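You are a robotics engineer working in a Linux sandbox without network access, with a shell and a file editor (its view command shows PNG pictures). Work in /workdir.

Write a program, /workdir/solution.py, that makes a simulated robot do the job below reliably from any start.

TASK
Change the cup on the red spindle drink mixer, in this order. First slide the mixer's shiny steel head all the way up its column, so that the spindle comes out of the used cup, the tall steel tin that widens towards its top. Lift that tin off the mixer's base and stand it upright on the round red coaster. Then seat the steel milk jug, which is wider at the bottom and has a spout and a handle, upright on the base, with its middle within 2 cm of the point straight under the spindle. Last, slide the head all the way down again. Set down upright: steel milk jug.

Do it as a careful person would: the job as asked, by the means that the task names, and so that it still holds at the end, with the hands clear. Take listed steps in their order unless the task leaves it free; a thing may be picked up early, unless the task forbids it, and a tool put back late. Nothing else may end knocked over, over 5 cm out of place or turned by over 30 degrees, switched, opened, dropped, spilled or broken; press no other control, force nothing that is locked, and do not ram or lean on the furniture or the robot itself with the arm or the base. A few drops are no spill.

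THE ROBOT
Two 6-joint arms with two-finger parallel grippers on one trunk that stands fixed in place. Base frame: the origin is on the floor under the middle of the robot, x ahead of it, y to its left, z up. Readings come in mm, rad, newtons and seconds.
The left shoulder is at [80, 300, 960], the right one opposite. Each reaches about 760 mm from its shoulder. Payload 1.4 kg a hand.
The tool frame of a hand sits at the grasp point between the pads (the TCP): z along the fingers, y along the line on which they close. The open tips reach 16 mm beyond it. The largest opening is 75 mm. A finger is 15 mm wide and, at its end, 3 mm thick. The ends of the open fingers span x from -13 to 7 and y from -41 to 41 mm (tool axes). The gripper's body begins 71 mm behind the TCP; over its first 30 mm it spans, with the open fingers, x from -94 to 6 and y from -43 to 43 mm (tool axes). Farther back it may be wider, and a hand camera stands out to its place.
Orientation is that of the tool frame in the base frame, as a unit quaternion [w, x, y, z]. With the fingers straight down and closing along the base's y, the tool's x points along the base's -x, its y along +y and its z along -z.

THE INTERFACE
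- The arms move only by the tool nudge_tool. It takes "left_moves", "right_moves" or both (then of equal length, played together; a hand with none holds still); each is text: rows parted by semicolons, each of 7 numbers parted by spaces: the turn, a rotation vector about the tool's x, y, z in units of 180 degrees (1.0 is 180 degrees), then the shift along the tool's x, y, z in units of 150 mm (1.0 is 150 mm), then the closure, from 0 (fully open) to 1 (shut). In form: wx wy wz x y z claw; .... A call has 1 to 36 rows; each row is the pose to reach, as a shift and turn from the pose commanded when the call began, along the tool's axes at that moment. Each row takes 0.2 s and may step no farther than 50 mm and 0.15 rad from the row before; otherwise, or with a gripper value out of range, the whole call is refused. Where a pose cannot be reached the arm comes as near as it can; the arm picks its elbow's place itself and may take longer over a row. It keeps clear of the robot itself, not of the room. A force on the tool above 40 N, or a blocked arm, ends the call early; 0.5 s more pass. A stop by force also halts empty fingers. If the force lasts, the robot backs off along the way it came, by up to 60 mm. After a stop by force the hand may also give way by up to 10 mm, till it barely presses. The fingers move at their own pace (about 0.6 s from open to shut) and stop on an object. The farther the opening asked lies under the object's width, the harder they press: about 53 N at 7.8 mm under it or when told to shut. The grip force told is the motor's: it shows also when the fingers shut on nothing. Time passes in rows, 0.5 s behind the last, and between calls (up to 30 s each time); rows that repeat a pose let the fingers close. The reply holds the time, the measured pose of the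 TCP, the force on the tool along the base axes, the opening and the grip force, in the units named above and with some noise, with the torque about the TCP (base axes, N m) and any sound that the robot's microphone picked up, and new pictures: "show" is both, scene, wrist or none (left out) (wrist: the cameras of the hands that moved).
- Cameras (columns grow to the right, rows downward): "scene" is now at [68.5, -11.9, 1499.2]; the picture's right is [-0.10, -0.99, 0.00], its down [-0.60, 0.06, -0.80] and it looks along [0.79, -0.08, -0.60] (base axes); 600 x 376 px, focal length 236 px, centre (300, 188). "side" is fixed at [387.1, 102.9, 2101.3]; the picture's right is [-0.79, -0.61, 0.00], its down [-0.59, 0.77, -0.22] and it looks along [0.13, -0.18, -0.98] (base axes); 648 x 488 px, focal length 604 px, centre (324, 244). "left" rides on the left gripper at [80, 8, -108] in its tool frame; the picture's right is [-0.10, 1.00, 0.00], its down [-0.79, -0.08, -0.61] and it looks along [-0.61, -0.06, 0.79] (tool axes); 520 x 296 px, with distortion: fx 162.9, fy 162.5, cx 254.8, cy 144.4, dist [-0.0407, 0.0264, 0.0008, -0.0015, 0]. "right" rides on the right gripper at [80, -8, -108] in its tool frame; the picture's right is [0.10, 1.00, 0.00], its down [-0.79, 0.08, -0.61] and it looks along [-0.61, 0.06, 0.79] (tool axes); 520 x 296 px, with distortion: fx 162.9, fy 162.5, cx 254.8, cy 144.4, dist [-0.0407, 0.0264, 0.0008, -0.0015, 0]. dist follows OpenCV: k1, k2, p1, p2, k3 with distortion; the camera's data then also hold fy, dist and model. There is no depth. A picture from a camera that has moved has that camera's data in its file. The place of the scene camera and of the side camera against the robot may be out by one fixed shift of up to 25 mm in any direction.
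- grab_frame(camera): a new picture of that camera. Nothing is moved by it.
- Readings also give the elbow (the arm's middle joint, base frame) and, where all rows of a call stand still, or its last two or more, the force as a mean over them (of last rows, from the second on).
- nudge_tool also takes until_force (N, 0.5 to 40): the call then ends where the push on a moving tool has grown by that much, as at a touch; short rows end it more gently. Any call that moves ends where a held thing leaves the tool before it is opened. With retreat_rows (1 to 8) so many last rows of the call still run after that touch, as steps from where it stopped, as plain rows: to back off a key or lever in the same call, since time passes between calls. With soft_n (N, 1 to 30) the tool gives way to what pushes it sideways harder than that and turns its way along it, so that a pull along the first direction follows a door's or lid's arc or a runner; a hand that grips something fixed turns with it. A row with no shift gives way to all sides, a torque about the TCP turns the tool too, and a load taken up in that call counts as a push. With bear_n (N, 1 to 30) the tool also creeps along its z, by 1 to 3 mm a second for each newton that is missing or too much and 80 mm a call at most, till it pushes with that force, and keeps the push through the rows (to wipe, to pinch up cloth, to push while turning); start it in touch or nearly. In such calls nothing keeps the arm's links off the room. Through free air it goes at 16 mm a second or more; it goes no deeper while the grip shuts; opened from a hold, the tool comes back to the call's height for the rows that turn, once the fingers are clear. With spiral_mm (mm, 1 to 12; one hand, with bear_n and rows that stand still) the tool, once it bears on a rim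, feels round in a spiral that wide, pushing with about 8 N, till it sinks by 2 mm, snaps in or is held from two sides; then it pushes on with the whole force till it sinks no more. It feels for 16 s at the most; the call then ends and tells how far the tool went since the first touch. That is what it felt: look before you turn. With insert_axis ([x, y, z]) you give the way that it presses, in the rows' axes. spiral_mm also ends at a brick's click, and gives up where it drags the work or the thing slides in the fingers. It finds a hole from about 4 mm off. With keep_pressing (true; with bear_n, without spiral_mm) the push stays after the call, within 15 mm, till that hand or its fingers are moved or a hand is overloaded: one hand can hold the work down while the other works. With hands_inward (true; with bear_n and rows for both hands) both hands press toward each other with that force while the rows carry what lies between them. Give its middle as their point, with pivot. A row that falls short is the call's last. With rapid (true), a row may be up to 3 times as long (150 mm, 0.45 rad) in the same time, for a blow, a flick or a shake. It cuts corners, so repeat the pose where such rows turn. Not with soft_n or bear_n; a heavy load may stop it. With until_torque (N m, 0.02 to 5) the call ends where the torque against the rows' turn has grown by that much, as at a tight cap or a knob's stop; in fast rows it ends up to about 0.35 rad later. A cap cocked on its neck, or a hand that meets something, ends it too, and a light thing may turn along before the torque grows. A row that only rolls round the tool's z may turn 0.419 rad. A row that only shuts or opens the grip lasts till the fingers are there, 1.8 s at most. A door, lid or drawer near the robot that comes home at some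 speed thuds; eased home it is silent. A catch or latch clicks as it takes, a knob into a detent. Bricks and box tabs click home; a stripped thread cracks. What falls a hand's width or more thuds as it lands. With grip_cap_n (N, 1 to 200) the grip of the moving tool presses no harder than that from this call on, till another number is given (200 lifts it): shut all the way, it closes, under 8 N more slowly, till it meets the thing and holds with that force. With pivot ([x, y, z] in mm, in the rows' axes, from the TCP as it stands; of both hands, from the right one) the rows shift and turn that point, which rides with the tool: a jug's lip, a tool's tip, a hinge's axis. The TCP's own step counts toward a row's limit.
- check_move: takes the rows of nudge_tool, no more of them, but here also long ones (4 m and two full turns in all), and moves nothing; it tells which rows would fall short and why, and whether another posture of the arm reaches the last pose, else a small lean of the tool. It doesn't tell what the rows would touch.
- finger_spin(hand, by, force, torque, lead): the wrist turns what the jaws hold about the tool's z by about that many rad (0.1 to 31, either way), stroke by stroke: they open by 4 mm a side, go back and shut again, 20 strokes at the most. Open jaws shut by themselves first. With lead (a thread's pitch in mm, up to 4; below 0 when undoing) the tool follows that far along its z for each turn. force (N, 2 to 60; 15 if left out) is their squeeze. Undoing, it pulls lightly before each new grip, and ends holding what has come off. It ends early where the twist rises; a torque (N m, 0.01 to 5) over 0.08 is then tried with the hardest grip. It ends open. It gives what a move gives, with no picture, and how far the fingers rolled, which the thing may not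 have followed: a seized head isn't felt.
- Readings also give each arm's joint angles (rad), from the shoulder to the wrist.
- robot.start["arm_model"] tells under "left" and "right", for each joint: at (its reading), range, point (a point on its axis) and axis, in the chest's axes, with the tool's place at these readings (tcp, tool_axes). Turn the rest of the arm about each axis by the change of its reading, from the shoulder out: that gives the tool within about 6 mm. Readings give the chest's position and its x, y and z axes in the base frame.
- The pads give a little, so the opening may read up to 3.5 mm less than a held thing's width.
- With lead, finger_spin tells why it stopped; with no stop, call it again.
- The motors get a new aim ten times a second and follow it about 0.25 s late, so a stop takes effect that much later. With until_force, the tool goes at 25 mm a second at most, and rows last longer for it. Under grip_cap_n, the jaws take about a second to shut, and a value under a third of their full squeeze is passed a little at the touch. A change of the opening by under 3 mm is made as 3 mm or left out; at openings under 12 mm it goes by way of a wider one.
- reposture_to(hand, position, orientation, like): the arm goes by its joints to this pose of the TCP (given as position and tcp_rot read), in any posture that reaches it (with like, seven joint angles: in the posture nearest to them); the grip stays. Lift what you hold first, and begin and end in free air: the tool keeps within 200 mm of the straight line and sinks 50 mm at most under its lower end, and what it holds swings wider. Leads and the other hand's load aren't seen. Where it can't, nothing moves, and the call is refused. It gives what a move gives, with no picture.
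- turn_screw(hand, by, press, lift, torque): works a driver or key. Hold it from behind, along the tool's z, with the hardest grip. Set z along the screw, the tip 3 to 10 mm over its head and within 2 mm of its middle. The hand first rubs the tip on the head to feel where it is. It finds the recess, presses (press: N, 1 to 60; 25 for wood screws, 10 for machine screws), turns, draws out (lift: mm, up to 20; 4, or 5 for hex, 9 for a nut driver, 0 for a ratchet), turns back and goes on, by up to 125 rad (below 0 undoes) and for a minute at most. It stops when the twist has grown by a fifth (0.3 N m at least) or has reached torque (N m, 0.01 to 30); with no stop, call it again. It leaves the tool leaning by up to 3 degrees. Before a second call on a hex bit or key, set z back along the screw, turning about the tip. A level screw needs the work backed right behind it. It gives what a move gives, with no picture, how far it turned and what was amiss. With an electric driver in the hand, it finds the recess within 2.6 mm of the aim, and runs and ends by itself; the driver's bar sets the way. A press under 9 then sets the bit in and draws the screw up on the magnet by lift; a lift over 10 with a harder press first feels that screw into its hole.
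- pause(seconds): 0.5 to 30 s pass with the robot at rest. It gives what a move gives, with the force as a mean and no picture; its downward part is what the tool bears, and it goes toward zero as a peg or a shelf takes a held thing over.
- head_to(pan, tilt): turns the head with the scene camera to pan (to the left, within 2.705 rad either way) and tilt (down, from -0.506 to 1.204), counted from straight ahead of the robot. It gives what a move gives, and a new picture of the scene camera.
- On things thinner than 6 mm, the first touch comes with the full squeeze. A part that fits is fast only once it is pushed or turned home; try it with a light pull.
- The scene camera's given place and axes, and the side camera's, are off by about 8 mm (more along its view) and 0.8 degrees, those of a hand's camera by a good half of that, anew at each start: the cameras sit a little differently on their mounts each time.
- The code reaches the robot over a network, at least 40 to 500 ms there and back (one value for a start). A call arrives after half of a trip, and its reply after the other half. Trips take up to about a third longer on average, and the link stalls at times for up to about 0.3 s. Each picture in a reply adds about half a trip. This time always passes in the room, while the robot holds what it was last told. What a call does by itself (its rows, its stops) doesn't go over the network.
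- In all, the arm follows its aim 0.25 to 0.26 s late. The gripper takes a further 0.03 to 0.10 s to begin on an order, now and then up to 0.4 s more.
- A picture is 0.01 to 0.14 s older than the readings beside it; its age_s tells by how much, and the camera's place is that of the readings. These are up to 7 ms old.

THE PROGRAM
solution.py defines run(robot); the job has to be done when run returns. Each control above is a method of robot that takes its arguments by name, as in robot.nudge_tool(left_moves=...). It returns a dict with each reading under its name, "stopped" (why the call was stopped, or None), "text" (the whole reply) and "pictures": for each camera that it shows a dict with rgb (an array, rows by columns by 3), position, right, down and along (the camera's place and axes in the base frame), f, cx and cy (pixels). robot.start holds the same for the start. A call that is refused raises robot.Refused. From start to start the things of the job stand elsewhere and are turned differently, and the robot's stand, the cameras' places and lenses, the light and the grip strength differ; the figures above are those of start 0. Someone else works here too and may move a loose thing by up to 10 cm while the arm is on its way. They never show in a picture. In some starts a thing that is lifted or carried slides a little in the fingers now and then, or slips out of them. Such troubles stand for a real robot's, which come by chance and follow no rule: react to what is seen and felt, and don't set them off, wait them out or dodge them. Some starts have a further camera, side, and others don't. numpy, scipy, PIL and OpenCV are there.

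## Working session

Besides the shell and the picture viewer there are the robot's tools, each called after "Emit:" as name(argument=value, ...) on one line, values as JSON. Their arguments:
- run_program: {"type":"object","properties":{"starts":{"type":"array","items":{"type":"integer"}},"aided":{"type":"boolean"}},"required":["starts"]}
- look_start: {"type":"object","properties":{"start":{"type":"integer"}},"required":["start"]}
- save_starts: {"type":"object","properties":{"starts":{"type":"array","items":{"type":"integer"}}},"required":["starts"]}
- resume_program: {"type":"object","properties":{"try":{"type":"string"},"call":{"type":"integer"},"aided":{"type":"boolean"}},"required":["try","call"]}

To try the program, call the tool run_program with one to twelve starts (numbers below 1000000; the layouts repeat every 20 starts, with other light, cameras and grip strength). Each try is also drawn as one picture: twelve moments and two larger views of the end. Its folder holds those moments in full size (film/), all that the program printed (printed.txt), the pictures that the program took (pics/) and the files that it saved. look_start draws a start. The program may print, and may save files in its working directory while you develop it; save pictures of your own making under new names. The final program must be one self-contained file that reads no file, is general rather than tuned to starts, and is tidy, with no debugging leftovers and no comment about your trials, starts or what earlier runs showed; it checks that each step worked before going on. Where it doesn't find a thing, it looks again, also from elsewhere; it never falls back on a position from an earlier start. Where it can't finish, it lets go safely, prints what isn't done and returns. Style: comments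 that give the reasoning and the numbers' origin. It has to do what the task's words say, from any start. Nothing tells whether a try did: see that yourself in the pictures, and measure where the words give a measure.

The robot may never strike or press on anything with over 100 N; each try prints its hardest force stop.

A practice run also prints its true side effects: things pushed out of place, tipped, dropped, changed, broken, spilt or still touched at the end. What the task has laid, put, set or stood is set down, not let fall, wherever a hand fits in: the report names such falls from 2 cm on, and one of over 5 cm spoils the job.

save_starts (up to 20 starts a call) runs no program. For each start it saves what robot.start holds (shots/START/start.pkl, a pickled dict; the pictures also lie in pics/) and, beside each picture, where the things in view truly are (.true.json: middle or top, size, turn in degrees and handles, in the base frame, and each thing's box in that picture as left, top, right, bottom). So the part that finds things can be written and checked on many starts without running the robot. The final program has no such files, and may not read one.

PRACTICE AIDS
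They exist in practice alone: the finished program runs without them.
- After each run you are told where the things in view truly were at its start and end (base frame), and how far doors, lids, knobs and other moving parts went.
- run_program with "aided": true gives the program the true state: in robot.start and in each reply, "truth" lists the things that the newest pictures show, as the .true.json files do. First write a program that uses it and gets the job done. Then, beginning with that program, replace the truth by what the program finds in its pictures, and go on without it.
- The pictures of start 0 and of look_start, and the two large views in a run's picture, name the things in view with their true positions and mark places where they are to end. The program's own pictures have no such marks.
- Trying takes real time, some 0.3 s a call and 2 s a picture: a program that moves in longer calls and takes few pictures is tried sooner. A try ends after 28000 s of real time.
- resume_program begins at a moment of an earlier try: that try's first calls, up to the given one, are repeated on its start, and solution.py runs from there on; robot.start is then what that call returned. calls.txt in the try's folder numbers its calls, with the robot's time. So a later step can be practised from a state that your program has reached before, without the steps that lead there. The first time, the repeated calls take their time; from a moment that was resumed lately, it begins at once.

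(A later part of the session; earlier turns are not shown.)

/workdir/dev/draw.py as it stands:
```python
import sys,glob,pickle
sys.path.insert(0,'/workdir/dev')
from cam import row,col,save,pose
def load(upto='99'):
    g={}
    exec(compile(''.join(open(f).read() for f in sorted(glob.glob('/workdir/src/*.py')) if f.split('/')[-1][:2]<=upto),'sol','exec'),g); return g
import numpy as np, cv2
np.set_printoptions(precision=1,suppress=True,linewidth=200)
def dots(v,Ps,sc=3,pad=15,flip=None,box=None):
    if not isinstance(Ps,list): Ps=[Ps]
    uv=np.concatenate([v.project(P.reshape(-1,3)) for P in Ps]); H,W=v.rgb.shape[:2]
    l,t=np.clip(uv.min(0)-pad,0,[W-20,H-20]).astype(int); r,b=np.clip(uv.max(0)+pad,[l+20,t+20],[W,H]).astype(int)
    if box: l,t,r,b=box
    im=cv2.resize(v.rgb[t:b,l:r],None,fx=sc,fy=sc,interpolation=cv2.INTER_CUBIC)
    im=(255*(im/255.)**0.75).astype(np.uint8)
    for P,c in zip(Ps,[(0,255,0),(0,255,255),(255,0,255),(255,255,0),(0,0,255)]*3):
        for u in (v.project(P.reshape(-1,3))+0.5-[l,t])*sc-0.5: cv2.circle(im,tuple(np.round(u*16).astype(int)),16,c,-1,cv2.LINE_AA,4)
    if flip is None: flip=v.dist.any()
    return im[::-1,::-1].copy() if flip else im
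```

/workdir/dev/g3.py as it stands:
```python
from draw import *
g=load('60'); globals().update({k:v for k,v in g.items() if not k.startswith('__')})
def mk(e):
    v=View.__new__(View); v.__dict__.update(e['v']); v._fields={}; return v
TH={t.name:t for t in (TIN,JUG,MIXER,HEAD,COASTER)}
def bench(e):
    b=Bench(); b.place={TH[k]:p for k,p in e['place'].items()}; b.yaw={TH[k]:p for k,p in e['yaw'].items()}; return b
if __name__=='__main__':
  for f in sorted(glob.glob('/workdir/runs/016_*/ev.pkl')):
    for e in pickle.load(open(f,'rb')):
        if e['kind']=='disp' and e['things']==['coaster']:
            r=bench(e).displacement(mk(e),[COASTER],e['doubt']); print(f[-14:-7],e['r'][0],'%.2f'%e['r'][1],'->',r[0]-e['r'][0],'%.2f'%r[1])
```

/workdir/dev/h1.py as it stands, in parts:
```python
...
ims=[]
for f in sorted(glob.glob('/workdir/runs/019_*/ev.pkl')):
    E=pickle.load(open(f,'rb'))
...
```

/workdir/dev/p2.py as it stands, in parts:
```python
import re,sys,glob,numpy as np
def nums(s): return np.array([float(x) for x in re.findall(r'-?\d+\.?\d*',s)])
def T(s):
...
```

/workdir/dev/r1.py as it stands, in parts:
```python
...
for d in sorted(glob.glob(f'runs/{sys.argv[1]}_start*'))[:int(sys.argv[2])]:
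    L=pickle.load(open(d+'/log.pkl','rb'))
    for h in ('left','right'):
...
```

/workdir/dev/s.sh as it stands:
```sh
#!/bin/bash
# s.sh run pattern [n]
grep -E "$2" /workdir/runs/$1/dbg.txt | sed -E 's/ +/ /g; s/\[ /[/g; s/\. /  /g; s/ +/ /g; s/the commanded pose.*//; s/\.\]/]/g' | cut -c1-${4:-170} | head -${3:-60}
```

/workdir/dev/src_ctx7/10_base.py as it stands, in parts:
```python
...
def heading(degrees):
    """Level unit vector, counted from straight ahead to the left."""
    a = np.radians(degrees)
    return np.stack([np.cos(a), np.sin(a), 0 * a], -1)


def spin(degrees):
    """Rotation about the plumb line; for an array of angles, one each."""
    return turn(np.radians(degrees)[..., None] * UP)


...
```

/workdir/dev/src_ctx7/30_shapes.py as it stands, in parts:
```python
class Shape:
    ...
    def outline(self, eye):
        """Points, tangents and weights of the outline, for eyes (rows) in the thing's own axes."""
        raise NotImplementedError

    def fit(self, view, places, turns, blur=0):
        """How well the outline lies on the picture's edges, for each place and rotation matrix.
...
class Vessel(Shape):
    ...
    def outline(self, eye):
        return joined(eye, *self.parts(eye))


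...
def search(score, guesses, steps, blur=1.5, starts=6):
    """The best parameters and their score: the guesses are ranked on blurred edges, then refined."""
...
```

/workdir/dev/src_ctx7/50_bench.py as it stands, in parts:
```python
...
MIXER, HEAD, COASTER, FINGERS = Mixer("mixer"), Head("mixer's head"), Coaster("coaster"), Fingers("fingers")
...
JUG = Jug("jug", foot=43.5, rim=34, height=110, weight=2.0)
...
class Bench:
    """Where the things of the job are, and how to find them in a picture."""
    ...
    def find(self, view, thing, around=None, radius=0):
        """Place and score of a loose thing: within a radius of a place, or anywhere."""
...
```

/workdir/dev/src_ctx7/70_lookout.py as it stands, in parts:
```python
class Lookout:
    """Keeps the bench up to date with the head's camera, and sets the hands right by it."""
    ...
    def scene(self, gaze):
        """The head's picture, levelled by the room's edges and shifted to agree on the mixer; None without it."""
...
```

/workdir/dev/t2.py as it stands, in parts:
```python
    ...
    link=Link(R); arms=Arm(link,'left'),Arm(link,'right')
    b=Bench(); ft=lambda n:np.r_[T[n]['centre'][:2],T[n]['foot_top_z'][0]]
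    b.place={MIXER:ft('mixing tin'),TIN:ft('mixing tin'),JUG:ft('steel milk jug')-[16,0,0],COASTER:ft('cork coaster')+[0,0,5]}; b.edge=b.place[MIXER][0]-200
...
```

Emit:
run_program(starts=[97,100,101,103,87,93,85,96,111,113,118,110], aided=true)

```text
start 97: the program ran to its end; ended at 274 s after 129 calls; force stops 0; side effects: none; picture: runs/023_start97/film.png
truly, at the start (base frame, mm): mixer head middle [634.0, -190.0, 1215.0], slid to -0.0 (shut 0.0, open 120.0); mixing tin middle [620.0, -190.0, 985.0], turned 0.0 degrees; cork coaster middle [518.0, 156.0, 902.0], turned 23.0 degrees; steel milk jug middle [601.0, -30.0, 955.0], turned 0.0 degrees; drink mixer base top [620.0, -190.0, 920.0], turned -90.0 degrees; mixer spindle middle [620.0, -190.0, 1038.0], turned to 0.0 degrees (shut 0.0, open 360.0); mixer speed knob middle [710.0, -245.0, 933.0], turned to 0.0 degrees (shut 0.0, open 120.0); drink mixer middle [655.0, -190.0, 1116.0], turned -90.0 degrees; rocks glass middle [730.0, 210.0, 943.0], turned 0.0 degrees
truly, at the end (base frame, mm): mixer head middle [634.0, -190.0, 1215.0], slid to -0.0 (shut 0.0, open 120.0); mixing tin middle [518.0, 157.0, 970.0], turned 31.0 degrees; cork coaster middle [518.0, 156.0, 902.0], turned 23.0 degrees; steel milk jug middle [632.0, -189.0, 975.0], turned 1.0 degrees; drink mixer base top [620.0, -190.0, 920.0], turned -90.0 degrees; mixer spindle middle [620.0, -190.0, 1038.0], turned to 0.0 degrees (shut 0.0, open 360.0)
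truly, parts that move: mixer head slides from 0 (shut) to 120 (open) mm: -0 at the start, -0 to 120 on the way, -0 at the end; mixer spindle turns from 0 (shut) to 360 (open) degrees: 0 at the start, 0 to 0 on the way, 0 at the end; mixer speed knob turns from 0 (shut) to 120 (open) degrees: 0 at the start, 0 to 0 on the way, 0 at the end; garnish drawer slides from 0 (shut) to 400 (open) mm: 0 at the start, 0 to 0 on the way, 0 at the end; press ram slides from 0 (shut) to 75 (open) mm: -0 at the start, -0 to -0 on the way, -0 at the end
Done.

start 100: the program ran to its end; ended at 402 s after 183 calls; force stops 0; side effects: none; picture: runs/023_start100/film.png
truly, at the start (base frame, mm): mixer head middle [684.0, -140.0, 1215.0], slid to -0.0 (shut 0.0, open 120.0); mixing tin middle [670.0, -140.0, 985.0], turned 0.0 degrees; cork coaster middle [617.0, 191.0, 902.0], turned 111.0 degrees; steel milk jug middle [534.0, 72.0, 955.0], turned 0.0 degrees; drink mixer base top [670.0, -140.0, 920.0], turned -90.0 degrees; mixer spindle middle [670.0, -140.0, 1038.0], turned to 0.0 degrees (shut 0.0, open 360.0); rocks glass middle [780.0, 260.0, 943.0], turned 0.0 degrees; garnish drawer middle [692.0, 74.0, 751.0], slid to 0.0 (shut 0.0, open 400.0); drink mixer middle [705.0, -140.0, 1116.0], turned -90.0 degrees; lime half middle [795.0, 125.0, 926.0], turned 0.0 degrees; rocks glass middle [800.0, 480.0, 943.0], turned 0.0 degrees
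truly, at the end (base frame, mm): mixer head middle [684.0, -140.0, 1335.0], slid to 119.8 (shut 0.0, open 120.0); mixing tin middle [621.0, 191.0, 970.0], turned 41.0 degrees; cork coaster middle [617.0, 191.0, 902.0], turned 111.0 degrees; steel milk jug middle [675.0, -143.0, 975.0], turned -8.0 degrees; drink mixer base top [670.0, -140.0, 920.0], turned -90.0 degrees
truly, parts that move: mixer head slides from 0 (shut) to 120 (open) mm: -0 at the start, -0 to 120 on the way, 119.8 at the end; mixer spindle turns from 0 (shut) to 360 (open) degrees: 0 at the start, 0 to 0 on the way, 0 at the end; garnish drawer slides from 0 (shut) to 400 (open) mm: 0 at the start, 0 to 0 on the way, 0 at the end; mixer speed knob turns from 0 (shut) to 120 (open) degrees: 0 at the start, 0 to 0 on the way, 0 at the end; press ram slides from 0 (shut) to 75 (open) mm: -0 at the start, -0 to -0 on the way, -0 at the end
Trouble: from close by, the jug isn't under the spindle.
Trouble: from close by, the jug isn't under the spindle.
Trouble: from close by, the jug isn't under the spindle.
Trouble: from close by, the jug isn't under the spindle.
Trouble: from close by, the jug isn't under the spindle.
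Trouble: from close by, the jug isn't under the spindle.
Not done: slide the head down.

start 101: the program ran to its end; ended at 374 s after 171 calls; force stops 0; side effects: none; picture: runs/023_start101/film.png
truly, at the start (base frame, mm): mixer head middle [684.0, -190.0, 1215.0], slid to -0.0 (shut 0.0, open 120.0); mixing tin middle [670.0, -190.0, 985.0], turned 0.0 degrees; cork coaster middle [673.0, 238.0, 902.0], turned -86.0 degrees; steel milk jug middle [531.0, 51.0, 955.0], turned 0.0 degrees; drink mixer base top [670.0, -190.0, 920.0], turned -90.0 degrees; mixer spindle middle [670.0, -190.0, 1038.0], turned to 0.0 degrees (shut 0.0, open 360.0); drink mixer middle [705.0, -190.0, 1116.0], turned -90.0 degrees; rocks glass middle [780.0, 210.0, 943.0], turned 0.0 degrees; garnish drawer middle [692.0, 24.0, 751.0], slid to 0.0 (shut 0.0, open 400.0); rocks glass middle [800.0, 430.0, 943.0], turned 0.0 degrees
truly, at the end (base frame, mm): mixer head middle [684.0, -190.0, 1215.0], slid to -0.0 (shut 0.0, open 120.0); mixing tin middle [683.0, 241.0, 970.0], turned 4.0 degrees; cork coaster middle [673.0, 238.0, 902.0], turned -86.0 degrees; steel milk jug middle [680.0, -190.0, 975.0], turned -8.0 degrees; drink mixer base top [670.0, -190.0, 920.0], turned -90.0 degrees; mixer spindle middle [670.0, -190.0, 1038.0], turned to 0.0 degrees (shut 0.0, open 360.0)
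truly, parts that move: mixer head slides from 0 (shut) to 120 (open) mm: -0 at the start, -0 to 120 on the way, -0 at the end; mixer spindle turns from 0 (shut) to 360 (open) degrees: 0 at the start, 0 to 0 on the way, 0 at the end; garnish drawer slides from 0 (shut) to 400 (open) mm: 0 at the start, 0 to 0 on the way, 0 at the end; mixer speed knob turns from 0 (shut) to 120 (open) degrees: 0 at the start, 0 to 0 on the way, 0 at the end; press ram slides from 0 (shut) to 75 (open) mm: -0 at the start, -0 to -0 on the way, -0 at the end
Done.

start 103: the program ran to its end; ended at 145 s after 41 calls; force stops 0; side effects: none; picture: runs/023_start103/film.png
truly, at the start (base frame, mm): mixer head middle [684.0, -240.0, 1215.0], slid to -0.0 (shut 0.0, open 120.0); mixing tin middle [670.0, -240.0, 985.0], turned 0.0 degrees; cork coaster middle [535.0, 252.0, 902.0], turned -80.0 degrees; steel milk jug middle [594.0, 44.0, 955.0], turned 0.0 degrees; drink mixer base top [670.0, -240.0, 920.0], turned -90.0 degrees; mixer spindle middle [670.0, -240.0, 1038.0], turned to 0.0 degrees (shut 0.0, open 360.0); mixer speed knob middle [760.0, -295.0, 933.0], turned to 0.0 degrees (shut 0.0, open 120.0); drink mixer middle [705.0, -240.0, 1116.0], turned -90.0 degrees; rocks glass middle [780.0, 160.0, 943.0], turned 0.0 degrees; rocks glass middle [800.0, 380.0, 943.0], turned 0.0 degrees; garnish drawer middle [692.0, -26.0, 751.0], slid to 0.0 (shut 0.0, open 400.0)
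truly, at the end (base frame, mm): mixer head middle [684.0, -240.0, 1335.0], slid to 119.9 (shut 0.0, open 120.0); mixing tin middle [701.0, -273.0, 985.0], turned -1.0 degrees; cork coaster middle [535.0, 252.0, 902.0], turned -80.0 degrees; steel milk jug middle [594.0, 44.0, 955.0], turned 0.0 degrees; drink mixer base top [670.0, -240.0, 920.0], turned -90.0 degrees; mixer spindle middle [670.0, -240.0, 1158.0], turned to -0.0 degrees (shut 0.0, open 360.0)
truly, parts that move: mixer head slides from 0 (shut) to 120 (open) mm: -0 at the start, -0 to 120 on the way, 119.9 at the end; mixer spindle turns from 0 (shut) to 360 (open) degrees: 0 at the start, 0 to 0 on the way, -0 at the end; mixer speed knob turns from 0 (shut) to 120 (open) degrees: 0 at the start, 0 to 0 on the way, 0 at the end; garnish drawer slides from 0 (shut) to 400 (open) mm: 0 at the start, 0 to 0 on the way, 0 at the end
Trouble: the right hand's camera doesn't show the tin where it stood.
Trouble: no arm has a clear way for the tin.
Trouble: no arm has a clear way for the tin.
Trouble: no arm has a clear way for the tin.
Trouble: no arm has a clear way for the tin.
Not done: stand the tin on the coaster; seat the jug under the spindle; slide the head down.

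start 87: the program ran to its end; ended at 402 s after 183 calls; force stops 0; side effects: none; picture: runs/023_start87/film.png
truly, at the start (base frame, mm): mixer head middle [684.0, -190.0, 1215.0], slid to -0.0 (shut 0.0, open 120.0); mixing tin middle [670.0, -190.0, 985.0], turned 0.0 degrees; cork coaster middle [596.0, 265.0, 902.0], turned 166.0 degrees; steel milk jug middle [615.0, 88.0, 955.0], turned 0.0 degrees; drink mixer base top [670.0, -190.0, 920.0], turned -90.0 degrees; mixer spindle middle [670.0, -190.0, 1038.0], turned to 0.0 degrees (shut 0.0, open 360.0); mixer speed knob middle [760.0, -245.0, 933.0], turned to 0.0 degrees (shut 0.0, open 120.0); drink mixer middle [705.0, -190.0, 1116.0], turned -90.0 degrees; rocks glass middle [780.0, 210.0, 943.0], turned 0.0 degrees; garnish drawer middle [692.0, 24.0, 751.0], slid to 0.0 (shut 0.0, open 400.0); rocks glass middle [800.0, 430.0, 943.0], turned 0.0 degrees
truly, at the end (base frame, mm): mixer head middle [684.0, -190.0, 1215.0], slid to -0.0 (shut 0.0, open 120.0); mixing tin middle [597.0, 266.0, 970.0], turned 45.0 degrees; cork coaster middle [596.0, 265.0, 902.0], turned 166.0 degrees; steel milk jug middle [672.0, -184.0, 975.0], turned -7.0 degrees; drink mixer base top [670.0, -190.0, 920.0], turned -90.0 degrees; mixer spindle middle [670.0, -190.0, 1038.0], turned to -0.0 degrees (shut 0.0, open 360.0)
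truly, parts that move: mixer head slides from 0 (shut) to 120 (open) mm: -0 at the start, -0 to 120 on the way, -0 at the end; mixer spindle turns from 0 (shut) to 360 (open) degrees: 0 at the start, 0 to 0 on the way, -0 at the end; mixer speed knob turns from 0 (shut) to 120 (open) degrees: 0 at the start, 0 to 0 on the way, 0 at the end; garnish drawer slides from 0 (shut) to 400 (open) mm: 0 at the start, 0 to 0 on the way, 0 at the end; press ram slides from 0 (shut) to 75 (open) mm: -0 at the start, -0 to -0 on the way, -0 at the end
Done.

start 93: the program ran to its end; ended at 461 s after 196 calls; force stops 0; side effects: none; picture: runs/023_start93/film.png
truly, at the start (base frame, mm): mixer head middle [684.0, -290.0, 1215.0], slid to -0.0 (shut 0.0, open 120.0); mixing tin middle [670.0, -290.0, 985.0], turned 0.0 degrees; cork coaster middle [535.0, 203.0, 902.0], turned 24.0 degrees; steel milk jug middle [641.0, -43.0, 955.0], turned 0.0 degrees; drink mixer base top [670.0, -290.0, 920.0], turned -90.0 degrees; mixer spindle middle [670.0, -290.0, 1038.0], turned to 0.0 degrees (shut 0.0, open 360.0); drink mixer middle [705.0, -290.0, 1116.0], turned -90.0 degrees; mixer speed knob middle [760.0, -345.0, 933.0], turned to 0.0 degrees (shut 0.0, open 120.0); garnish drawer middle [692.0, -76.0, 751.0], slid to 0.0 (shut 0.0, open 400.0); rocks glass middle [800.0, 330.0, 943.0], turned 0.0 degrees; rocks glass middle [780.0, 110.0, 943.0], turned 0.0 degrees; lime half middle [795.0, -100.0, 926.0], turned 0.0 degrees
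truly, at the end (base frame, mm): mixer head middle [684.0, -290.0, 1215.0], slid to -0.0 (shut 0.0, open 120.0); mixing tin middle [540.0, 201.0, 970.0], turned 53.0 degrees; cork coaster middle [535.0, 203.0, 902.0], turned 24.0 degrees; steel milk jug middle [680.0, -302.0, 975.0], turned -5.0 degrees; drink mixer base top [670.0, -290.0, 920.0], turned -90.0 degrees; mixer spindle middle [670.0, -290.0, 1038.0], turned to -0.0 degrees (shut 0.0, open 360.0)
truly, parts that move: mixer head slides from 0 (shut) to 120 (open) mm: -0 at the start, -0 to 120 on the way, -0 at the end; mixer spindle turns from 0 (shut) to 360 (open) degrees: 0 at the start, 0 to 0 on the way, -0 at the end; mixer speed knob turns from 0 (shut) to 120 (open) degrees: 0 at the start, 0 to 0 on the way, 0 at the end; garnish drawer slides from 0 (shut) to 400 (open) mm: 0 at the start, 0 to 0 on the way, 0 at the end; press ram slides from 0 (shut) to 75 (open) mm: -0 at the start, -0 to -0 on the way, -0 at the end
Trouble: the right hand is held up 12 mm from its aim.
Done.

start 85: the program ran to its end; ended at 432 s after 194 calls; force stops 0; side effects: none; picture: runs/023_start85/film.png
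truly, at the start (base frame, mm): mixer head middle [684.0, -190.0, 1215.0], slid to -0.0 (shut 0.0, open 120.0); mixing tin middle [670.0, -190.0, 985.0], turned 0.0 degrees; cork coaster middle [541.0, 278.0, 902.0], turned 52.0 degrees; steel milk jug middle [603.0, 101.0, 955.0], turned 0.0 degrees; drink mixer base top [670.0, -190.0, 920.0], turned -90.0 degrees; mixer spindle middle [670.0, -190.0, 1038.0], turned to 0.0 degrees (shut 0.0, open 360.0); mixer speed knob middle [760.0, -245.0, 933.0], turned to 0.0 degrees (shut 0.0, open 120.0); drink mixer middle [705.0, -190.0, 1116.0], turned -90.0 degrees; rocks glass middle [780.0, 210.0, 943.0], turned 0.0 degrees; garnish drawer middle [692.0, 24.0, 751.0], slid to 0.0 (shut 0.0, open 400.0); rocks glass middle [800.0, 430.0, 943.0], turned 0.0 degrees
truly, at the end (base frame, mm): mixer head middle [684.0, -190.0, 1215.0], slid to -0.0 (shut 0.0, open 120.0); mixing tin middle [545.0, 276.0, 970.0], turned 47.0 degrees; cork coaster middle [541.0, 278.0, 902.0], turned 52.0 degrees; steel milk jug middle [680.0, -187.0, 975.0], turned 6.0 degrees; drink mixer base top [670.0, -190.0, 920.0], turned -90.0 degrees; mixer spindle middle [670.0, -190.0, 1038.0], turned to -0.0 degrees (shut 0.0, open 360.0)
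truly, parts that move: mixer head slides from 0 (shut) to 120 (open) mm: -0 at the start, -0 to 120 on the way, -0 at the end; mixer spindle turns from 0 (shut) to 360 (open) degrees: 0 at the start, 0 to 0 on the way, -0 at the end; mixer speed knob turns from 0 (shut) to 120 (open) degrees: 0 at the start, 0 to 0 on the way, 0 at the end; garnish drawer slides from 0 (shut) to 400 (open) mm: 0 at the start, 0 to 0 on the way, 0 at the end; press ram slides from 0 (shut) to 75 (open) mm: -0 at the start, -0 to -0 on the way, -0 at the end
Trouble: the right arm was stopped: stopped in row 5 (right hand): the held thing left the tool; the commanded pose is now the measured one.
Done.

start 96: the program ran to its end; ended at 340 s after 168 calls; force stops 0; side effects: none; picture: runs/023_start96/film.png
truly, at the start (base frame, mm): mixer head middle [734.0, -240.0, 1215.0], slid to -0.0 (shut 0.0, open 120.0); mixing tin middle [720.0, -240.0, 985.0], turned 0.0 degrees; cork coaster middle [588.0, 240.0, 902.0], turned 40.0 degrees; steel milk jug middle [619.0, 11.0, 955.0], turned 0.0 degrees; drink mixer base top [720.0, -240.0, 920.0], turned -90.0 degrees; mixer spindle middle [720.0, -240.0, 1038.0], turned to 0.0 degrees (shut 0.0, open 360.0); drink mixer middle [755.0, -240.0, 1116.0], turned -90.0 degrees
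truly, at the end (base frame, mm): mixer head middle [734.0, -240.0, 1215.0], slid to -0.0 (shut 0.0, open 120.0); mixing tin middle [592.0, 238.0, 970.0], turned 25.0 degrees; cork coaster middle [588.0, 240.0, 902.0], turned 40.0 degrees; steel milk jug middle [728.0, -240.0, 975.0], turned 9.0 degrees; drink mixer base top [720.0, -240.0, 920.0], turned -90.0 degrees; mixer spindle middle [720.0, -240.0, 1038.0], turned to -0.0 degrees (shut 0.0, open 360.0)
truly, parts that move: mixer head slides from 0 (shut) to 120 (open) mm: -0 at the start, -0 to 120 on the way, -0 at the end; mixer spindle turns from 0 (shut) to 360 (open) degrees: 0 at the start, 0 to 0 on the way, -0 at the end; mixer speed knob turns from 0 (shut) to 120 (open) degrees: 0 at the start, 0 to 0 on the way, 0 at the end; garnish drawer slides from 0 (shut) to 400 (open) mm: 0 at the start, 0 to 0 on the way, 0 at the end; press ram slides from 0 (shut) to 75 (open) mm: -0 at the start, -0 to -0 on the way, -0 at the end
Done.

start 111: the program ran to its end; ended at 399 s after 177 calls; force stops 0; side effects: none; picture: runs/023_start111/film.png
truly, at the start (base frame, mm): mixer head middle [734.0, -240.0, 1215.0], slid to -0.0 (shut 0.0, open 120.0); mixing tin middle [720.0, -240.0, 985.0], turned 0.0 degrees; cork coaster middle [708.0, 167.0, 902.0], turned -86.0 degrees; steel milk jug middle [570.0, -65.0, 955.0], turned 0.0 degrees; drink mixer base top [720.0, -240.0, 920.0], turned -90.0 degrees; mixer spindle middle [720.0, -240.0, 1038.0], turned to 0.0 degrees (shut 0.0, open 360.0); drink mixer middle [755.0, -240.0, 1116.0], turned -90.0 degrees
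truly, at the end (base frame, mm): mixer head middle [734.0, -240.0, 1215.0], slid to -0.0 (shut 0.0, open 120.0); mixing tin middle [717.0, 163.0, 970.0], turned 26.0 degrees; cork coaster middle [708.0, 167.0, 902.0], turned -86.0 degrees; steel milk jug middle [732.0, -239.0, 975.0], turned 0.0 degrees; drink mixer base top [720.0, -240.0, 920.0], turned -90.0 degrees
truly, parts that move: mixer head slides from 0 (shut) to 120 (open) mm: -0 at the start, -0 to 120 on the way, -0 at the end; mixer spindle turns from 0 (shut) to 360 (open) degrees: 0 at the start, 0 to 0 on the way, -0 at the end; mixer speed knob turns from 0 (shut) to 120 (open) degrees: 0 at the start, 0 to 0 on the way, 0 at the end; garnish drawer slides from 0 (shut) to 400 (open) mm: 0 at the start, 0 to 0 on the way, 0 at the end; press ram slides from 0 (shut) to 75 (open) mm: -0 at the start, -0 to -0 on the way, -0 at the end; ice crusher crank turns from 0 (shut) to 360 (open) degrees: -0 at the start, -0 to -0 on the way, -0 at the end
Done.

start 113: the program ran to its end; ended at 336 s after 169 calls; force stops 0; side effects: none; picture: runs/023_start113/film.png
truly, at the start (base frame, mm): mixer head middle [684.0, -290.0, 1215.0], slid to -0.0 (shut 0.0, open 120.0); mixing tin middle [670.0, -290.0, 985.0], turned 0.0 degrees; cork coaster middle [535.0, 203.0, 902.0], turned 24.0 degrees; steel milk jug middle [641.0, -43.0, 955.0], turned 0.0 degrees; drink mixer base top [670.0, -290.0, 920.0], turned -90.0 degrees; mixer spindle middle [670.0, -290.0, 1038.0], turned to 0.0 degrees (shut 0.0, open 360.0); drink mixer middle [705.0, -290.0, 1116.0], turned -90.0 degrees; mixer speed knob middle [760.0, -345.0, 933.0], turned to 0.0 degrees (shut 0.0, open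 120.0); garnish drawer middle [692.0, -76.0, 751.0], slid to 0.0 (shut 0.0, open 400.0); rocks glass middle [800.0, 330.0, 943.0], turned 0.0 degrees; rocks glass middle [780.0, 110.0, 943.0], turned 0.0 degrees; lime half middle [795.0, -100.0, 926.0], turned 0.0 degrees
truly, at the end (base frame, mm): mixer head middle [684.0, -290.0, 1215.0], slid to -0.0 (shut 0.0, open 120.0); mixing tin middle [537.0, 204.0, 970.0], turned 67.0 degrees; cork coaster middle [535.0, 203.0, 902.0], turned 24.0 degrees; steel milk jug middle [686.0, -292.0, 975.0], turned -9.0 degrees; drink mixer base top [670.0, -290.0, 920.0], turned -90.0 degrees; mixer spindle middle [670.0, -290.0, 1038.0], turned to -0.0 degrees (shut 0.0, open 360.0)
truly, parts that move: mixer head slides from 0 (shut) to 120 (open) mm: -0 at the start, -0 to 120 on the way, -0 at the end; mixer spindle turns from 0 (shut) to 360 (open) degrees: 0 at the start, 0 to 0 on the way, -0 at the end; mixer speed knob turns from 0 (shut) to 120 (open) degrees: 0 at the start, 0 to 0 on the way, 0 at the end; garnish drawer slides from 0 (shut) to 400 (open) mm: 0 at the start, 0 to 0 on the way, 0 at the end; press ram slides from 0 (shut) to 75 (open) mm: -0 at the start, -0 to -0 on the way, -0 at the end
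Done.

start 118: the program ran to its end; ended at 163 s after 44 calls; force stops 0; side effects: none; picture: runs/023_start118/film.png
truly, at the start (base frame, mm): mixer head middle [734.0, -240.0, 1215.0], slid to -0.0 (shut 0.0, open 120.0); mixing tin middle [720.0, -240.0, 985.0], turned 0.0 degrees; cork coaster middle [681.0, 168.0, 902.0], turned 32.0 degrees; steel milk jug middle [624.0, -14.0, 955.0], turned 0.0 degrees; drink mixer base top [720.0, -240.0, 920.0], turned -90.0 degrees; mixer spindle middle [720.0, -240.0, 1038.0], turned to 0.0 degrees (shut 0.0, open 360.0); drink mixer middle [755.0, -240.0, 1116.0], turned -90.0 degrees
truly, at the end (base frame, mm): mixer head middle [734.0, -240.0, 1335.0], slid to 119.9 (shut 0.0, open 120.0); mixing tin middle [746.0, -225.0, 985.0], turned 0.0 degrees; cork coaster middle [681.0, 168.0, 902.0], turned 32.0 degrees; steel milk jug middle [624.0, -14.0, 955.0], turned 0.0 degrees; drink mixer base top [720.0, -240.0, 920.0], turned -90.0 degrees
truly, parts that move: mixer head slides from 0 (shut) to 120 (open) mm: -0 at the start, -0 to 120 on the way, 119.9 at the end; mixer spindle turns from 0 (shut) to 360 (open) degrees: 0 at the start, 0 to 0 on the way, -0 at the end; mixer speed knob turns from 0 (shut) to 120 (open) degrees: 0 at the start, 0 to 0 on the way, 0 at the end; garnish drawer slides from 0 (shut) to 400 (open) mm: 0 at the start, 0 to 0 on the way, 0 at the end
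Trouble: the right hand's camera doesn't show the tin where it stood.
Trouble: no arm has a clear way for the tin.
Trouble: no arm has a clear way for the tin.
Trouble: no arm has a clear way for the tin.
Trouble: no arm has a clear way for the tin.
Not done: stand the tin on the coaster; seat the jug under the spindle; slide the head down.

start 110: the program ran to its end; ended at 354 s after 168 calls; force stops 0; side effects: none; picture: runs/023_start110/film.png
truly, at the start (base frame, mm): mixer head middle [684.0, -290.0, 1215.0], slid to -0.0 (shut 0.0, open 120.0); mixing tin middle [670.0, -290.0, 985.0], turned 0.0 degrees; cork coaster middle [578.0, 238.0, 902.0], turned -142.0 degrees; steel milk jug middle [601.0, -137.0, 955.0], turned 0.0 degrees; drink mixer base top [670.0, -290.0, 920.0], turned -90.0 degrees; mixer spindle middle [670.0, -290.0, 1038.0], turned to 0.0 degrees (shut 0.0, open 360.0); drink mixer middle [705.0, -290.0, 1116.0], turned -90.0 degrees; mixer speed knob middle [760.0, -345.0, 933.0], turned to 0.0 degrees (shut 0.0, open 120.0); garnish drawer middle [692.0, -76.0, 751.0], slid to 0.0 (shut 0.0, open 400.0); rocks glass middle [800.0, 330.0, 943.0], turned 0.0 degrees; rocks glass middle [780.0, 110.0, 943.0], turned 0.0 degrees; lime half middle [795.0, -100.0, 926.0], turned 0.0 degrees
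truly, at the end (base frame, mm): mixer head middle [684.0, -290.0, 1215.0], slid to -0.0 (shut 0.0, open 120.0); mixing tin middle [579.0, 237.0, 970.0], turned 42.0 degrees; cork coaster middle [578.0, 238.0, 902.0], turned -142.0 degrees; steel milk jug middle [680.0, -291.0, 975.0], turned -8.0 degrees; drink mixer base top [670.0, -290.0, 920.0], turned -90.0 degrees; mixer spindle middle [670.0, -290.0, 1038.0], turned to -0.0 degrees (shut 0.0, open 360.0)
truly, parts that move: mixer head slides from 0 (shut) to 120 (open) mm: -0 at the start, -0 to 120 on the way, -0 at the end; mixer spindle turns from 0 (shut) to 360 (open) degrees: 0 at the start, 0 to 0 on the way, -0 at the end; mixer speed knob turns from 0 (shut) to 120 (open) degrees: 0 at the start, 0 to 0 on the way, 0 at the end; garnish drawer slides from 0 (shut) to 400 (open) mm: 0 at the start, 0 to 0 on the way, 0 at the end; press ram slides from 0 (shut) to 75 (open) mm: -0 at the start, -0 to -0 on the way, -0 at the end; ice crusher crank turns from 0 (shut) to 360 (open) degrees: -0 at the start, -0 to -0 on the way, -0 at the end
Done.
```

```bash
cd /workdir; dev/s.sh 023_start100 'PLAN|TROUBLE|MOVED|END|let_go|HANG|AIM|!!|HELD|YAW|find|SURVEY|disp' 300 200 | tail -52 | cut -c1-190
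```

```text
303.5 137 AIM [662.1 -138.9 920 ] true goal [670 -140 920]
312.9 144 let_go foot [598.4 -150.1 954.7] op 75.1 trim [0 0 0] T[659.2 -140.8 920 ] tilt 0 yaw -8.0
314.7 146 disp ['mixer'] [-2 1.6 -0.8] 0.38
314.7 146 find jug 45 [664.7 -151.2 920 ] 0.42 err [6 -1.3 0 ] T[659.2 -140.8 920 ] tilt 0 yaw -8.0
314.7 146 YAW -21 margin 0.084 T[659.2 -140.8 920 ] tilt 0 yaw -8.0
320.7 149 YAW -9 margin 0.074 T[659.2 -140.8 920 ] tilt 0 yaw -8.0
320.7 149 SURVEY frame [-0.5 -9.2 0 ] yaw -1.0 lift 120 tin [621.6 179.2] e[1 -2.6] jug [664.7 -151.2] e[6 -1.3] coaster [617 180] e[0.5 -1.8] jugyaw -9
325.7 151 disp ['mixer'] [-7.1 -2.5 0.6] 0.33
325.7 151 find jug 45 [675.2 -150.2 920 ] 0.41 err [16.5 -0.3 0 ] T[659.2 -140.8 920 ] tilt 0 yaw -8.0
325.7 151 YAW -9 margin 0.070 T[659.2 -140.8 920 ] tilt 0 yaw -8.0
325.7 151 !! TROUBLE in run from close by, the jug isn't under the spindle
331.7 154 find jug 0 [658 -150.5 920 ] 0.38 err [-0.7 -0.6 0 ] T[659.2 -140.8 920 ] tilt 0 yaw -8.0
331.7 154 YAW -3 margin 0.076 T[659.2 -140.8 920 ] tilt 0 yaw -8.0
331.7 154 SURVEY frame [-0.5 -9.2 0 ] yaw -1.0 lift 120 tin [621.6 179.2] e[1 -2.6] jug [658 -150.5] e[-0.7 -0.6] coaster [617 180] e[0.5 -1.8] jugyaw -3
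336.6 156 disp ['mixer'] [1.8 1 0.7] 0.35
336.6 156 find jug 45 [672.5 -150.5 920 ] 0.38 err [13.8 -0.6 0 ] T[659.2 -140.8 920 ] tilt 0 yaw -8.0
336.6 156 YAW -9 margin 0.065 T[659.2 -140.8 920 ] tilt 0 yaw -8.0
336.6 156 !! TROUBLE in run from close by, the jug isn't under the spindle
343.2 159 YAW -3 margin 0.077 T[659.2 -140.8 920 ] tilt 0 yaw -8.0
343.2 159 SURVEY frame [-0.5 -9.2 0 ] yaw -1.0 lift 120 tin [621.6 179.2] e[1 -2.6] jug [672.5 -150.5] e[13.8 -0.6] coaster [617 180] e[0.5 -1.8] jugyaw -3
343.2 159 PLAN jug right 0 20 10.0 None 10.0 spare 6
352.3 161 disp ['mixer'] [0.6 1.1 -1 ] 0.38
352.3 161 find jug 45 [667.5 -150.5 920 ] 0.39 err [8.8 -0.6 0 ] T[659.2 -140.8 920 ] tilt 0 yaw -8.0
352.3 161 YAW -21 margin 0.062 T[659.2 -140.8 920 ] tilt 0 yaw -8.0
358.4 164 YAW -9 margin 0.073 T[659.2 -140.8 920 ] tilt 0 yaw -8.0
358.4 164 SURVEY frame [-0.5 -9.2 0 ] yaw -1.0 lift 120 tin [621.6 179.2] e[1 -2.6] jug [667.5 -150.5] e[8.8 -0.6] coaster [617 180] e[0.5 -1.8] jugyaw -9
363.8 166 disp ['mixer'] [-4 0.5 0.5] 0.34
363.8 166 find jug 45 [676 -151 920] 0.41 err [17.3 -1.1 0 ] T[659.2 -140.8 920 ] tilt 0 yaw -8.0
363.8 166 YAW -9 margin 0.076 T[659.2 -140.8 920 ] tilt 0 yaw -8.0
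363.8 166 !! TROUBLE in run from close by, the jug isn't under the spindle
369.8 169 find jug 0 [658.5 -150.5 920 ] 0.37 err [-0.2 -0.6 0 ] T[659.2 -140.8 920 ] tilt 0 yaw -8.0
369.8 169 YAW -3 margin 0.076 T[659.2 -140.8 920 ] tilt 0 yaw -8.0
369.8 169 SURVEY frame [-0.5 -9.2 0 ] yaw -1.0 lift 120 tin [621.6 179.2] e[1 -2.6] jug [658.5 -150.5] e[-0.2 -0.6] coaster [617 180] e[0.5 -1.8] jugyaw -3
374.8 171 disp ['mixer'] [-1.5 0.5 -3.7] 0.36
374.8 171 find jug 45 [674.5 -151 920 ] 0.41 err [15.8 -1.1 0 ] T[659.2 -140.8 920 ] tilt 0 yaw -8.0
374.8 171 YAW -15 margin 0.047 T[659.2 -140.8 920 ] tilt 0 yaw -8.0
374.8 171 !! TROUBLE in run from close by, the jug isn't under the spindle
381.0 174 find jug 0 [658 -150.5 920 ] 0.37 err [-0.7 -0.6 0 ] T[659.2 -140.8 920 ] tilt 0 yaw -8.0
381.0 174 YAW -3 margin 0.074 T[659.2 -140.8 920 ] tilt 0 yaw -8.0
381.0 174 SURVEY frame [-0.5 -9.2 0 ] yaw -1.0 lift 120 tin [621.6 179.2] e[1 -2.6] jug [658 -150.5] e[-0.7 -0.6] coaster [617 180] e[0.5 -1.8] jugyaw -3
385.8 176 disp ['mixer'] [-0.1 -4 2.4] 0.35
385.8 176 find jug 45 [677 -151 920] 0.37 err [18.3 -1.1 0 ] T[659.2 -140.8 920 ] tilt 0 yaw -8.0
385.8 176 YAW -15 margin 0.056 T[659.2 -140.8 920 ] tilt 0 yaw -8.0
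385.8 176 !! TROUBLE in run from close by, the jug isn't under the spindle
391.9 179 find jug 0 [658 -150.5 920 ] 0.37 err [-0.7 -0.6 0 ] T[659.2 -140.8 920 ] tilt 0 yaw -8.0
391.9 179 YAW -9 margin 0.075 T[659.2 -140.8 920 ] tilt 0 yaw -8.0
391.9 179 SURVEY frame [-0.5 -9.2 0 ] yaw -1.0 lift 120 tin [621.6 179.2] e[1 -2.6] jug [658 -150.5] e[-0.7 -0.6] coaster [617 180] e[0.5 -1.8] jugyaw -9
396.6 181 disp ['mixer'] [1.2 4 1.6] 0.35
396.6 181 find jug 45 [675 -150.5 920 ] 0.39 err [16.3 -0.6 0 ] T[659.2 -140.8 920 ] tilt 0 yaw -8.0
396.6 181 YAW -15 margin 0.047 T[659.2 -140.8 920 ] tilt 0 yaw -8.0
396.6 181 !! TROUBLE in run from close by, the jug isn't under the spindle
401.9 183 END tin [4 0] jug axis [-10.8 -0.8] box [5 -3] worst 10.9 head 119.8 cpu 79
```

```bash
cd /workdir; grep -h END runs/023_*/dbg.txt | cut -c1-150; python3 dev/p1.py jug 023 | cut -c1-150; dev/s.sh 023_start93 'PLAN|TROUBLE|MOVED|END|HANG|AIM|!!|HELD|hover|grip|disp' 300 200 | grep -B8 -A8 TROUBLE | cut -c1-170
```

```text
401.9 183 END tin [4. 0.] jug axis [-10.8  -0.8] box [ 5. -3.] worst 10.9 head 119.8 cpu 79
373.6 171 END tin [10.  3.] jug axis [-5.8  2.2] box [10.  0.] worst 10.0 head -0.0 cpu 63
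144.3  41 END tin [ 166. -525.] jug axis [-92. 284.] box [-76. 284.] worst 298.5 head 119.9 cpu 64
354.1 168 END tin [ 1. -1.] jug axis [-5.8  1.2] box [10. -1.] worst 10.0 head -0.0 cpu 65
398.7 177 END tin [ 9. -4.] jug axis [-4.  1.] box [12.  1.] worst 12.0 head -0.0 cpu 58
336.0 169 END tin [2. 1.] jug axis [0.2 0.5] box [16. -2.] worst 16.1 head -0.0 cpu 63
162.7  44 END tin [  65. -393.] jug axis [-112.  226.] box [-96. 226.] worst 252.2 head 119.9 cpu 68
432.1 194 END tin [ 4. -2.] jug axis [-5.9  1.3] box [10.  3.] worst 10.4 head -0.0 cpu 74
401.6 183 END tin [1. 1.] jug axis [-13.9   7.9] box [2. 6.] worst 16.0 head -0.0 cpu 71
460.2 196 END tin [ 5. -2.] jug axis [ -5.9 -10.6] box [ 10. -12.] worst 15.6 head -0.0 cpu 77
339.9 168 END tin [ 4. -2.] jug axis [-7.8 -2.5] box [8. 0.] worst 8.2 head -0.0 cpu 61
274.3 129 END tin [0. 1.] jug axis [-4.   0.7] box [12.  1.] worst 12.0 head -0.0 cpu 46
023_start100   r side  0 pitch 20 yaw   20 handle  -20 x  518 | op 71.8 d   2.6   1.4 tilt  0 dyaw    3 | op 71.8 d   3.0   2.3 tilt  0 dyaw    3
023_start101   r side  0 pitch 20 yaw   20 handle  -20 x  515 | op 71.0 d   1.4   1.0 tilt  0 dyaw    2 | op 71.0 d   0.1   0.4 tilt  1 dyaw    2
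023_start110   r side  0 pitch 20 yaw   10 handle  -10 x  585 | op 71.6 d   3.2   0.7 tilt  0 dyaw    3 | op 71.6 d   2.4   1.8 tilt  0 dyaw    3
023_start111   r side  0 pitch 20 yaw   10 handle  -10 x  554 | op 71.3 d   1.3   1.5 tilt  0 dyaw    1 | op 71.3 d   2.1   0.3 tilt  0 dyaw    1
023_start113   r side  0 pitch 20 yaw   10 handle  -10 x  625 | op 71.0 d   1.3   1.5 tilt  0 dyaw    1 | op 71.0 d   1.1   0.5 tilt  0 dyaw    1
023_start85    r side  0 pitch 20 yaw   10 handle   -5 x  603 | op 71.2 d   0.1   0.7 tilt  0 dyaw    1 | op 71.2 d   0.3   1.7 tilt  0 dyaw    1
023_start85    r side  0 pitch 20 yaw   20 handle  -20 x  587 | op 71.6 d   0.3   0.9 tilt  0 dyaw    0 | op 71.6 d  -1.3   2.3 tilt  1 dyaw    1
023_start87    r side  0 pitch 20 yaw   20 handle  -20 x  599 | op 71.3 d   0.2   0.7 tilt  0 dyaw    1 | op 71.3 d  -0.4   1.9 tilt  0 dyaw    1
023_start93    r side  0 pitch 20 yaw   10 handle   -7 x  623 | op 70.9 d   0.2   1.0 tilt  0 dyaw    0 | op 70.9 d   1.2   0.8 tilt  1 dyaw    0
023_start96    r side  0 pitch 20 yaw   10 handle  -10 x  603 | op 72.4 d   7.5   1.2 tilt  0 dyaw    9 | op 72.4 d  10.3   5.5 tilt  0 dyaw   10
023_start97    r side  0 pitch 20 yaw   10 handle  -10 x  585 | op 71.3 d   1.2   1.2 tilt  0 dyaw    2 | op 71.3 d   2.6   3.0 tilt  0 dyaw    2
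246.6 106 PLAN jug right 0 20 0.0 None 0.0 spare 6
254.9 108 disp ['jug'] [4.1 3.6 -1.1] 0.45
254.9 108 PLAN jug right 0 20 10.0 None 0.0 spare 6
261.8 110 disp ['mixer'] [-4.5 -2.1 -1.5] 0.49
265.5 112 disp ['jug'] [2.3 0 0.4] 0.36
270.4 115 disp ['jug'] [-1.6 -1.9 -0.2] 0.21
270.4 115 hover foot [578.3 -44.4 962 ] op 75.0 trim [3.6 -2.1 -8.2] T[625 -43 900] tilt 0 yaw 0.0
275.2 118 disp ['jug'] [-0.8 2.9 2 ] 0.40
287.2 125 !! TROUBLE in take the right hand is held up 12 mm from its aim
290.3 127 grip 75.0 75.0 0.0 T[540 201 905] tilt 0 yaw 53.0 T[625 -42 900] tilt 0 yaw 0.0
300.3 131 PLAN jug right 0 20 10.0 None 0.0 spare 6
309.0 133 disp ['jug'] [2.6 -2 -1.3] 0.43
309.0 133 PLAN jug right 0 20 10.0 None 0.0 spare 6
316.5 135 disp ['mixer'] [-7.7 -6.7 -1.5] 0.48
320.5 137 disp ['jug'] [2.2 -1.1 1.2] 0.41
325.5 140 disp ['jug'] [-5.2 -0.6 -2.7] 0.23
325.5 140 hover foot [577.9 -44.7 961.5] op 75.0 trim [3.2 -0.7 -5.9] T[623 -43.8 900 ] tilt 0 yaw 3.0
```

```bash
cd /workdir; cat > dev/p3.py <<'E'
from g3 import *
import re
# jug-on-base errors: hand (radius 45 refine) from logs; head from stored scene pictures
def nums(s): return np.array([float(x) for x in re.findall(r'-?\d+\.?\d*',s)])
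for d in sorted(glob.glob('/workdir/runs/02[03]_*'))+sorted(glob.glob('/workdir/runs/019_*')):
    hand=[nums(re.search(r'err \[([^\]]*)\]',l).group(1))[:2] for l in open(d+'/dbg.txt') if 'find jug 45' in l and re.search(r'920\. *\] tilt 0',l)]
    L=pickle.load(open(d+'/log.pkl','rb')); 
    r=[r for r in L if r['control']=='head_to'][-1]
    T={t['name']:t for t in r['truth']}
    if 'steel milk jug' not in T or T['steel milk jug']['foot_top_z'][0]!=920: continue
    r0=[r for r in L if r['control']=='head_to'][0]
    class Lk:
        def call(s,*a,**k): return s.r
    lk=Lk(); b=Bench(); lo=Lookout(lk,(),b); lk.r=r0; lo.scene(lo.GAZES[0]); m=b.place[MIXER]-np.array([t for t in r0['truth'] if t['name']=='drink mixer base'][0]['top'])
    j=T['steel milk jug']; tj=np.r_[j['centre'][:2],920]-16*heading(j['yaw'])
    out=[]
    for r in [r for r in L if r['control']=='head_to'][-2:]:
        lk.r=r; v=lo.scene(lo.GAZES[0]); p,s=b.find(v,JUG,tj+m,30); out.append(f"{(p-m-tj)[:2]} {s:.2f}")
    print(d[14:],'head',*out,'hand',*hand[-3:],flush=True)
E
python3 dev/p3.py
```

```text
Traceback (most recent call last):
  File "/workdir/dev/p3.py", line 14, in <module>
    lk=Lk(); b=Bench(); lo=Lookout(lk,(),b); lk.r=r0; lo.scene(lo.GAZES[0]); m=b.place[MIXER]-np.array([t for t in r0['truth'] if t['name']=='drink mixer base'][0]['top'])
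                           ^^^^^^^
NameError: name 'Lookout' is not defined
```

```bash
cd /workdir; sed -i "s/g=load('60')/g=load('79')/" dev/g3.py; python3 dev/p3.py
```

```text
020_start101 head [0.  1.5] 0.35 [0.  1.5] 0.35 hand [-0.3  2. ]
020_start102 head [-1.5  0.5] 0.35 [-1.   0.5] 0.34 hand [7.6 1.1] [-0.4  0.6]
020_start103 head [ 2.5 -0.5] 0.27 [ 2.  -0.5] 0.27 hand [1.8 1.7]
020_start111 head [-2.   0.5] 0.42 [-2.   0.5] 0.39 hand [1.5 2. ] [-0.5  1. ] [-0.   0.5]
020_start112 head [-1.   0.5] 0.35 [-1.5  0.5] 0.36 hand [0.8 2. ] [7.3 3. ] [7.8 2. ]
020_start113 head [-2.   0.5] 0.35 [-1.5  0.5] 0.33 hand [0.1 0.7] [-0.4  0.7] [-1.4  0.2]
020_start114 head [-0.5  0. ] 0.41 [-0.5  0. ] 0.37 hand [-0.1  0.4] [-0.6 -0.6]
020_start96 head [1. 1.] 0.35 [-3.5  2. ] 0.33 hand [0.1 0.6] [-0.9  1.1]
020_start98 head [ 1.5 -0.5] 0.32 [-5.   0.5] 0.32 hand [0.3 0.7] [-0.2  0.7]
020_start99 head [2.5 0. ] 0.37 [2. 0.] 0.37 hand [0.1 0.2] [-0.4  0.7]
023_start100 head [-1.  -0.5] 0.37 [-1.  -0.5] 0.37 hand [15.8 -1.1] [18.3 -1.1] [16.3 -0.6]
023_start101 head [-2.5 -1.5] 0.38 [-3.  -1.5] 0.35 hand [-1.2 -0.4] [-0.2 -1.4]
023_start110 head [-0.5 -0.5] 0.36 [-1.  -0.5] 0.33 hand [-0.5  1. ] [-2.  0.]
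023_start111 head [-2.  -0.5] 0.37 [-1.5 -0.5] 0.34 hand [-1.2 -0.2] [-1.2  0.3]
023_start113 head [-2.  0.] 0.34 [-2.5  0.5] 0.35 hand [0.1 0.7] [0.1 0.7]
023_start85 head [ 0.  -1.5] 0.38 [-1.5 -0.5] 0.37 hand [-1.9 -1.3] [-1.9  0.7]
023_start87 head [-1.  -0.5] 0.37 [-0.5 -0.5] 0.37 hand [-1.5  0.6] [-0.   0.1] [-0.   0.6]
023_start93 head [-3.  1.] 0.32 [-2.  0.] 0.29 hand [-0.9  0.9] [-0.4  1.4]
023_start96 head [ 1. -2.] 0.34 [-0.5 -1. ] 0.34 hand [-2.1 -0.3] [-1.1  0.2]
023_start97 head [-2.5 -1.5] 0.38 [-3. -1.] 0.36 hand [-0.4 -0.3] [-1.4  0.2]
019_start84 head [ 2.  -0.5] 0.34 [0.5 0. ] 0.34 hand [-1.3  1.9] [-0.3  1.9]
019_start85 head [1. 0.] 0.35 [0. 0.] 0.36 hand [-2.   0.9] [-1.6  0.8] [-2.1  0.8]
019_start86 head [-1.5  0. ] 0.34 [ 1.  -0.5] 0.33 hand [0.2 0.7] [-0.4 -0.5] [0.1 0.5]
019_start87 head [-2.5 -0.5] 0.37 [-2.  -0.5] 0.34 hand [-1.2  1.2] [-1.7  0.7]
019_start88 head [0. 0.] 0.35 [0. 0.] 0.34 hand [-0.7  0.7] [1.8 0.2]
019_start89 head [-5.5  0.5] 0.35 [ 0.5 -1. ] 0.30 hand [-0.8  1.2] [-0.8  1.2]
019_start90 head [-6.5  2.5] 0.32 [-6.  2.] 0.29 hand [-0.3  2. ] [0.2 1.5]
019_start93 head [0.  2.5] 0.35 [1. 3.] 0.29 hand [0.4 1.2] [2.4 2.1] [2.4 2.6]
019_start95 head [2.5 1. ] 0.35 [1.5 1.5] 0.34 hand [5.4 0.1] [ 0.1 -1.4] [2.1 0.6]
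```

```bash
cd /workdir; cat > dev/p4.py <<'E'
from g3 import *
E=pickle.load(open('/workdir/runs/023_start100/ev.pkl','rb'))
ims=[]
for e in [e for e in E if e['kind']=='refine' and e['thing']=='jug'][:2]:
    v=mk(e); b=bench(e); j=e['T']['steel milk jug']; m=b.place[MIXER]-np.array(e['T']['drink mixer base']['top'])
    tj=np.r_[j['centre'][:2],920]-16*heading(j['yaw'])+m
    def out(t,p,yaw):
        R=spin(float(yaw)); P,_,w=t.outline(((v.eye-p)@R)[None]); return P[0][w[0]>0]@R.T+p
    print(e['r'],JUG.fit(v,tj[None],spin(float(j['yaw']))),v.eye)
    ims.append(dots(v,[out(MIXER,b.place[MIXER],b.yaw[MIXER]),out(JUG,tj,j['yaw']),out(JUG,e['r'][0],j['yaw'])],sc=4,box=(170,0,340,230)))
cv2.imwrite('/workdir/dev/a.png',np.hstack(ims)[...,::-1])
E
python3 dev/p4.py
```

```text
(array([ 664.7, -151.2,  920. ]), 0.4217919778947134) [0.1] [ 382.2 -208.7 1144.1]
(array([ 675.2, -150.2,  920. ]), 0.4067940314509472) [0.1] [ 379.  -148.5 1146. ]
```

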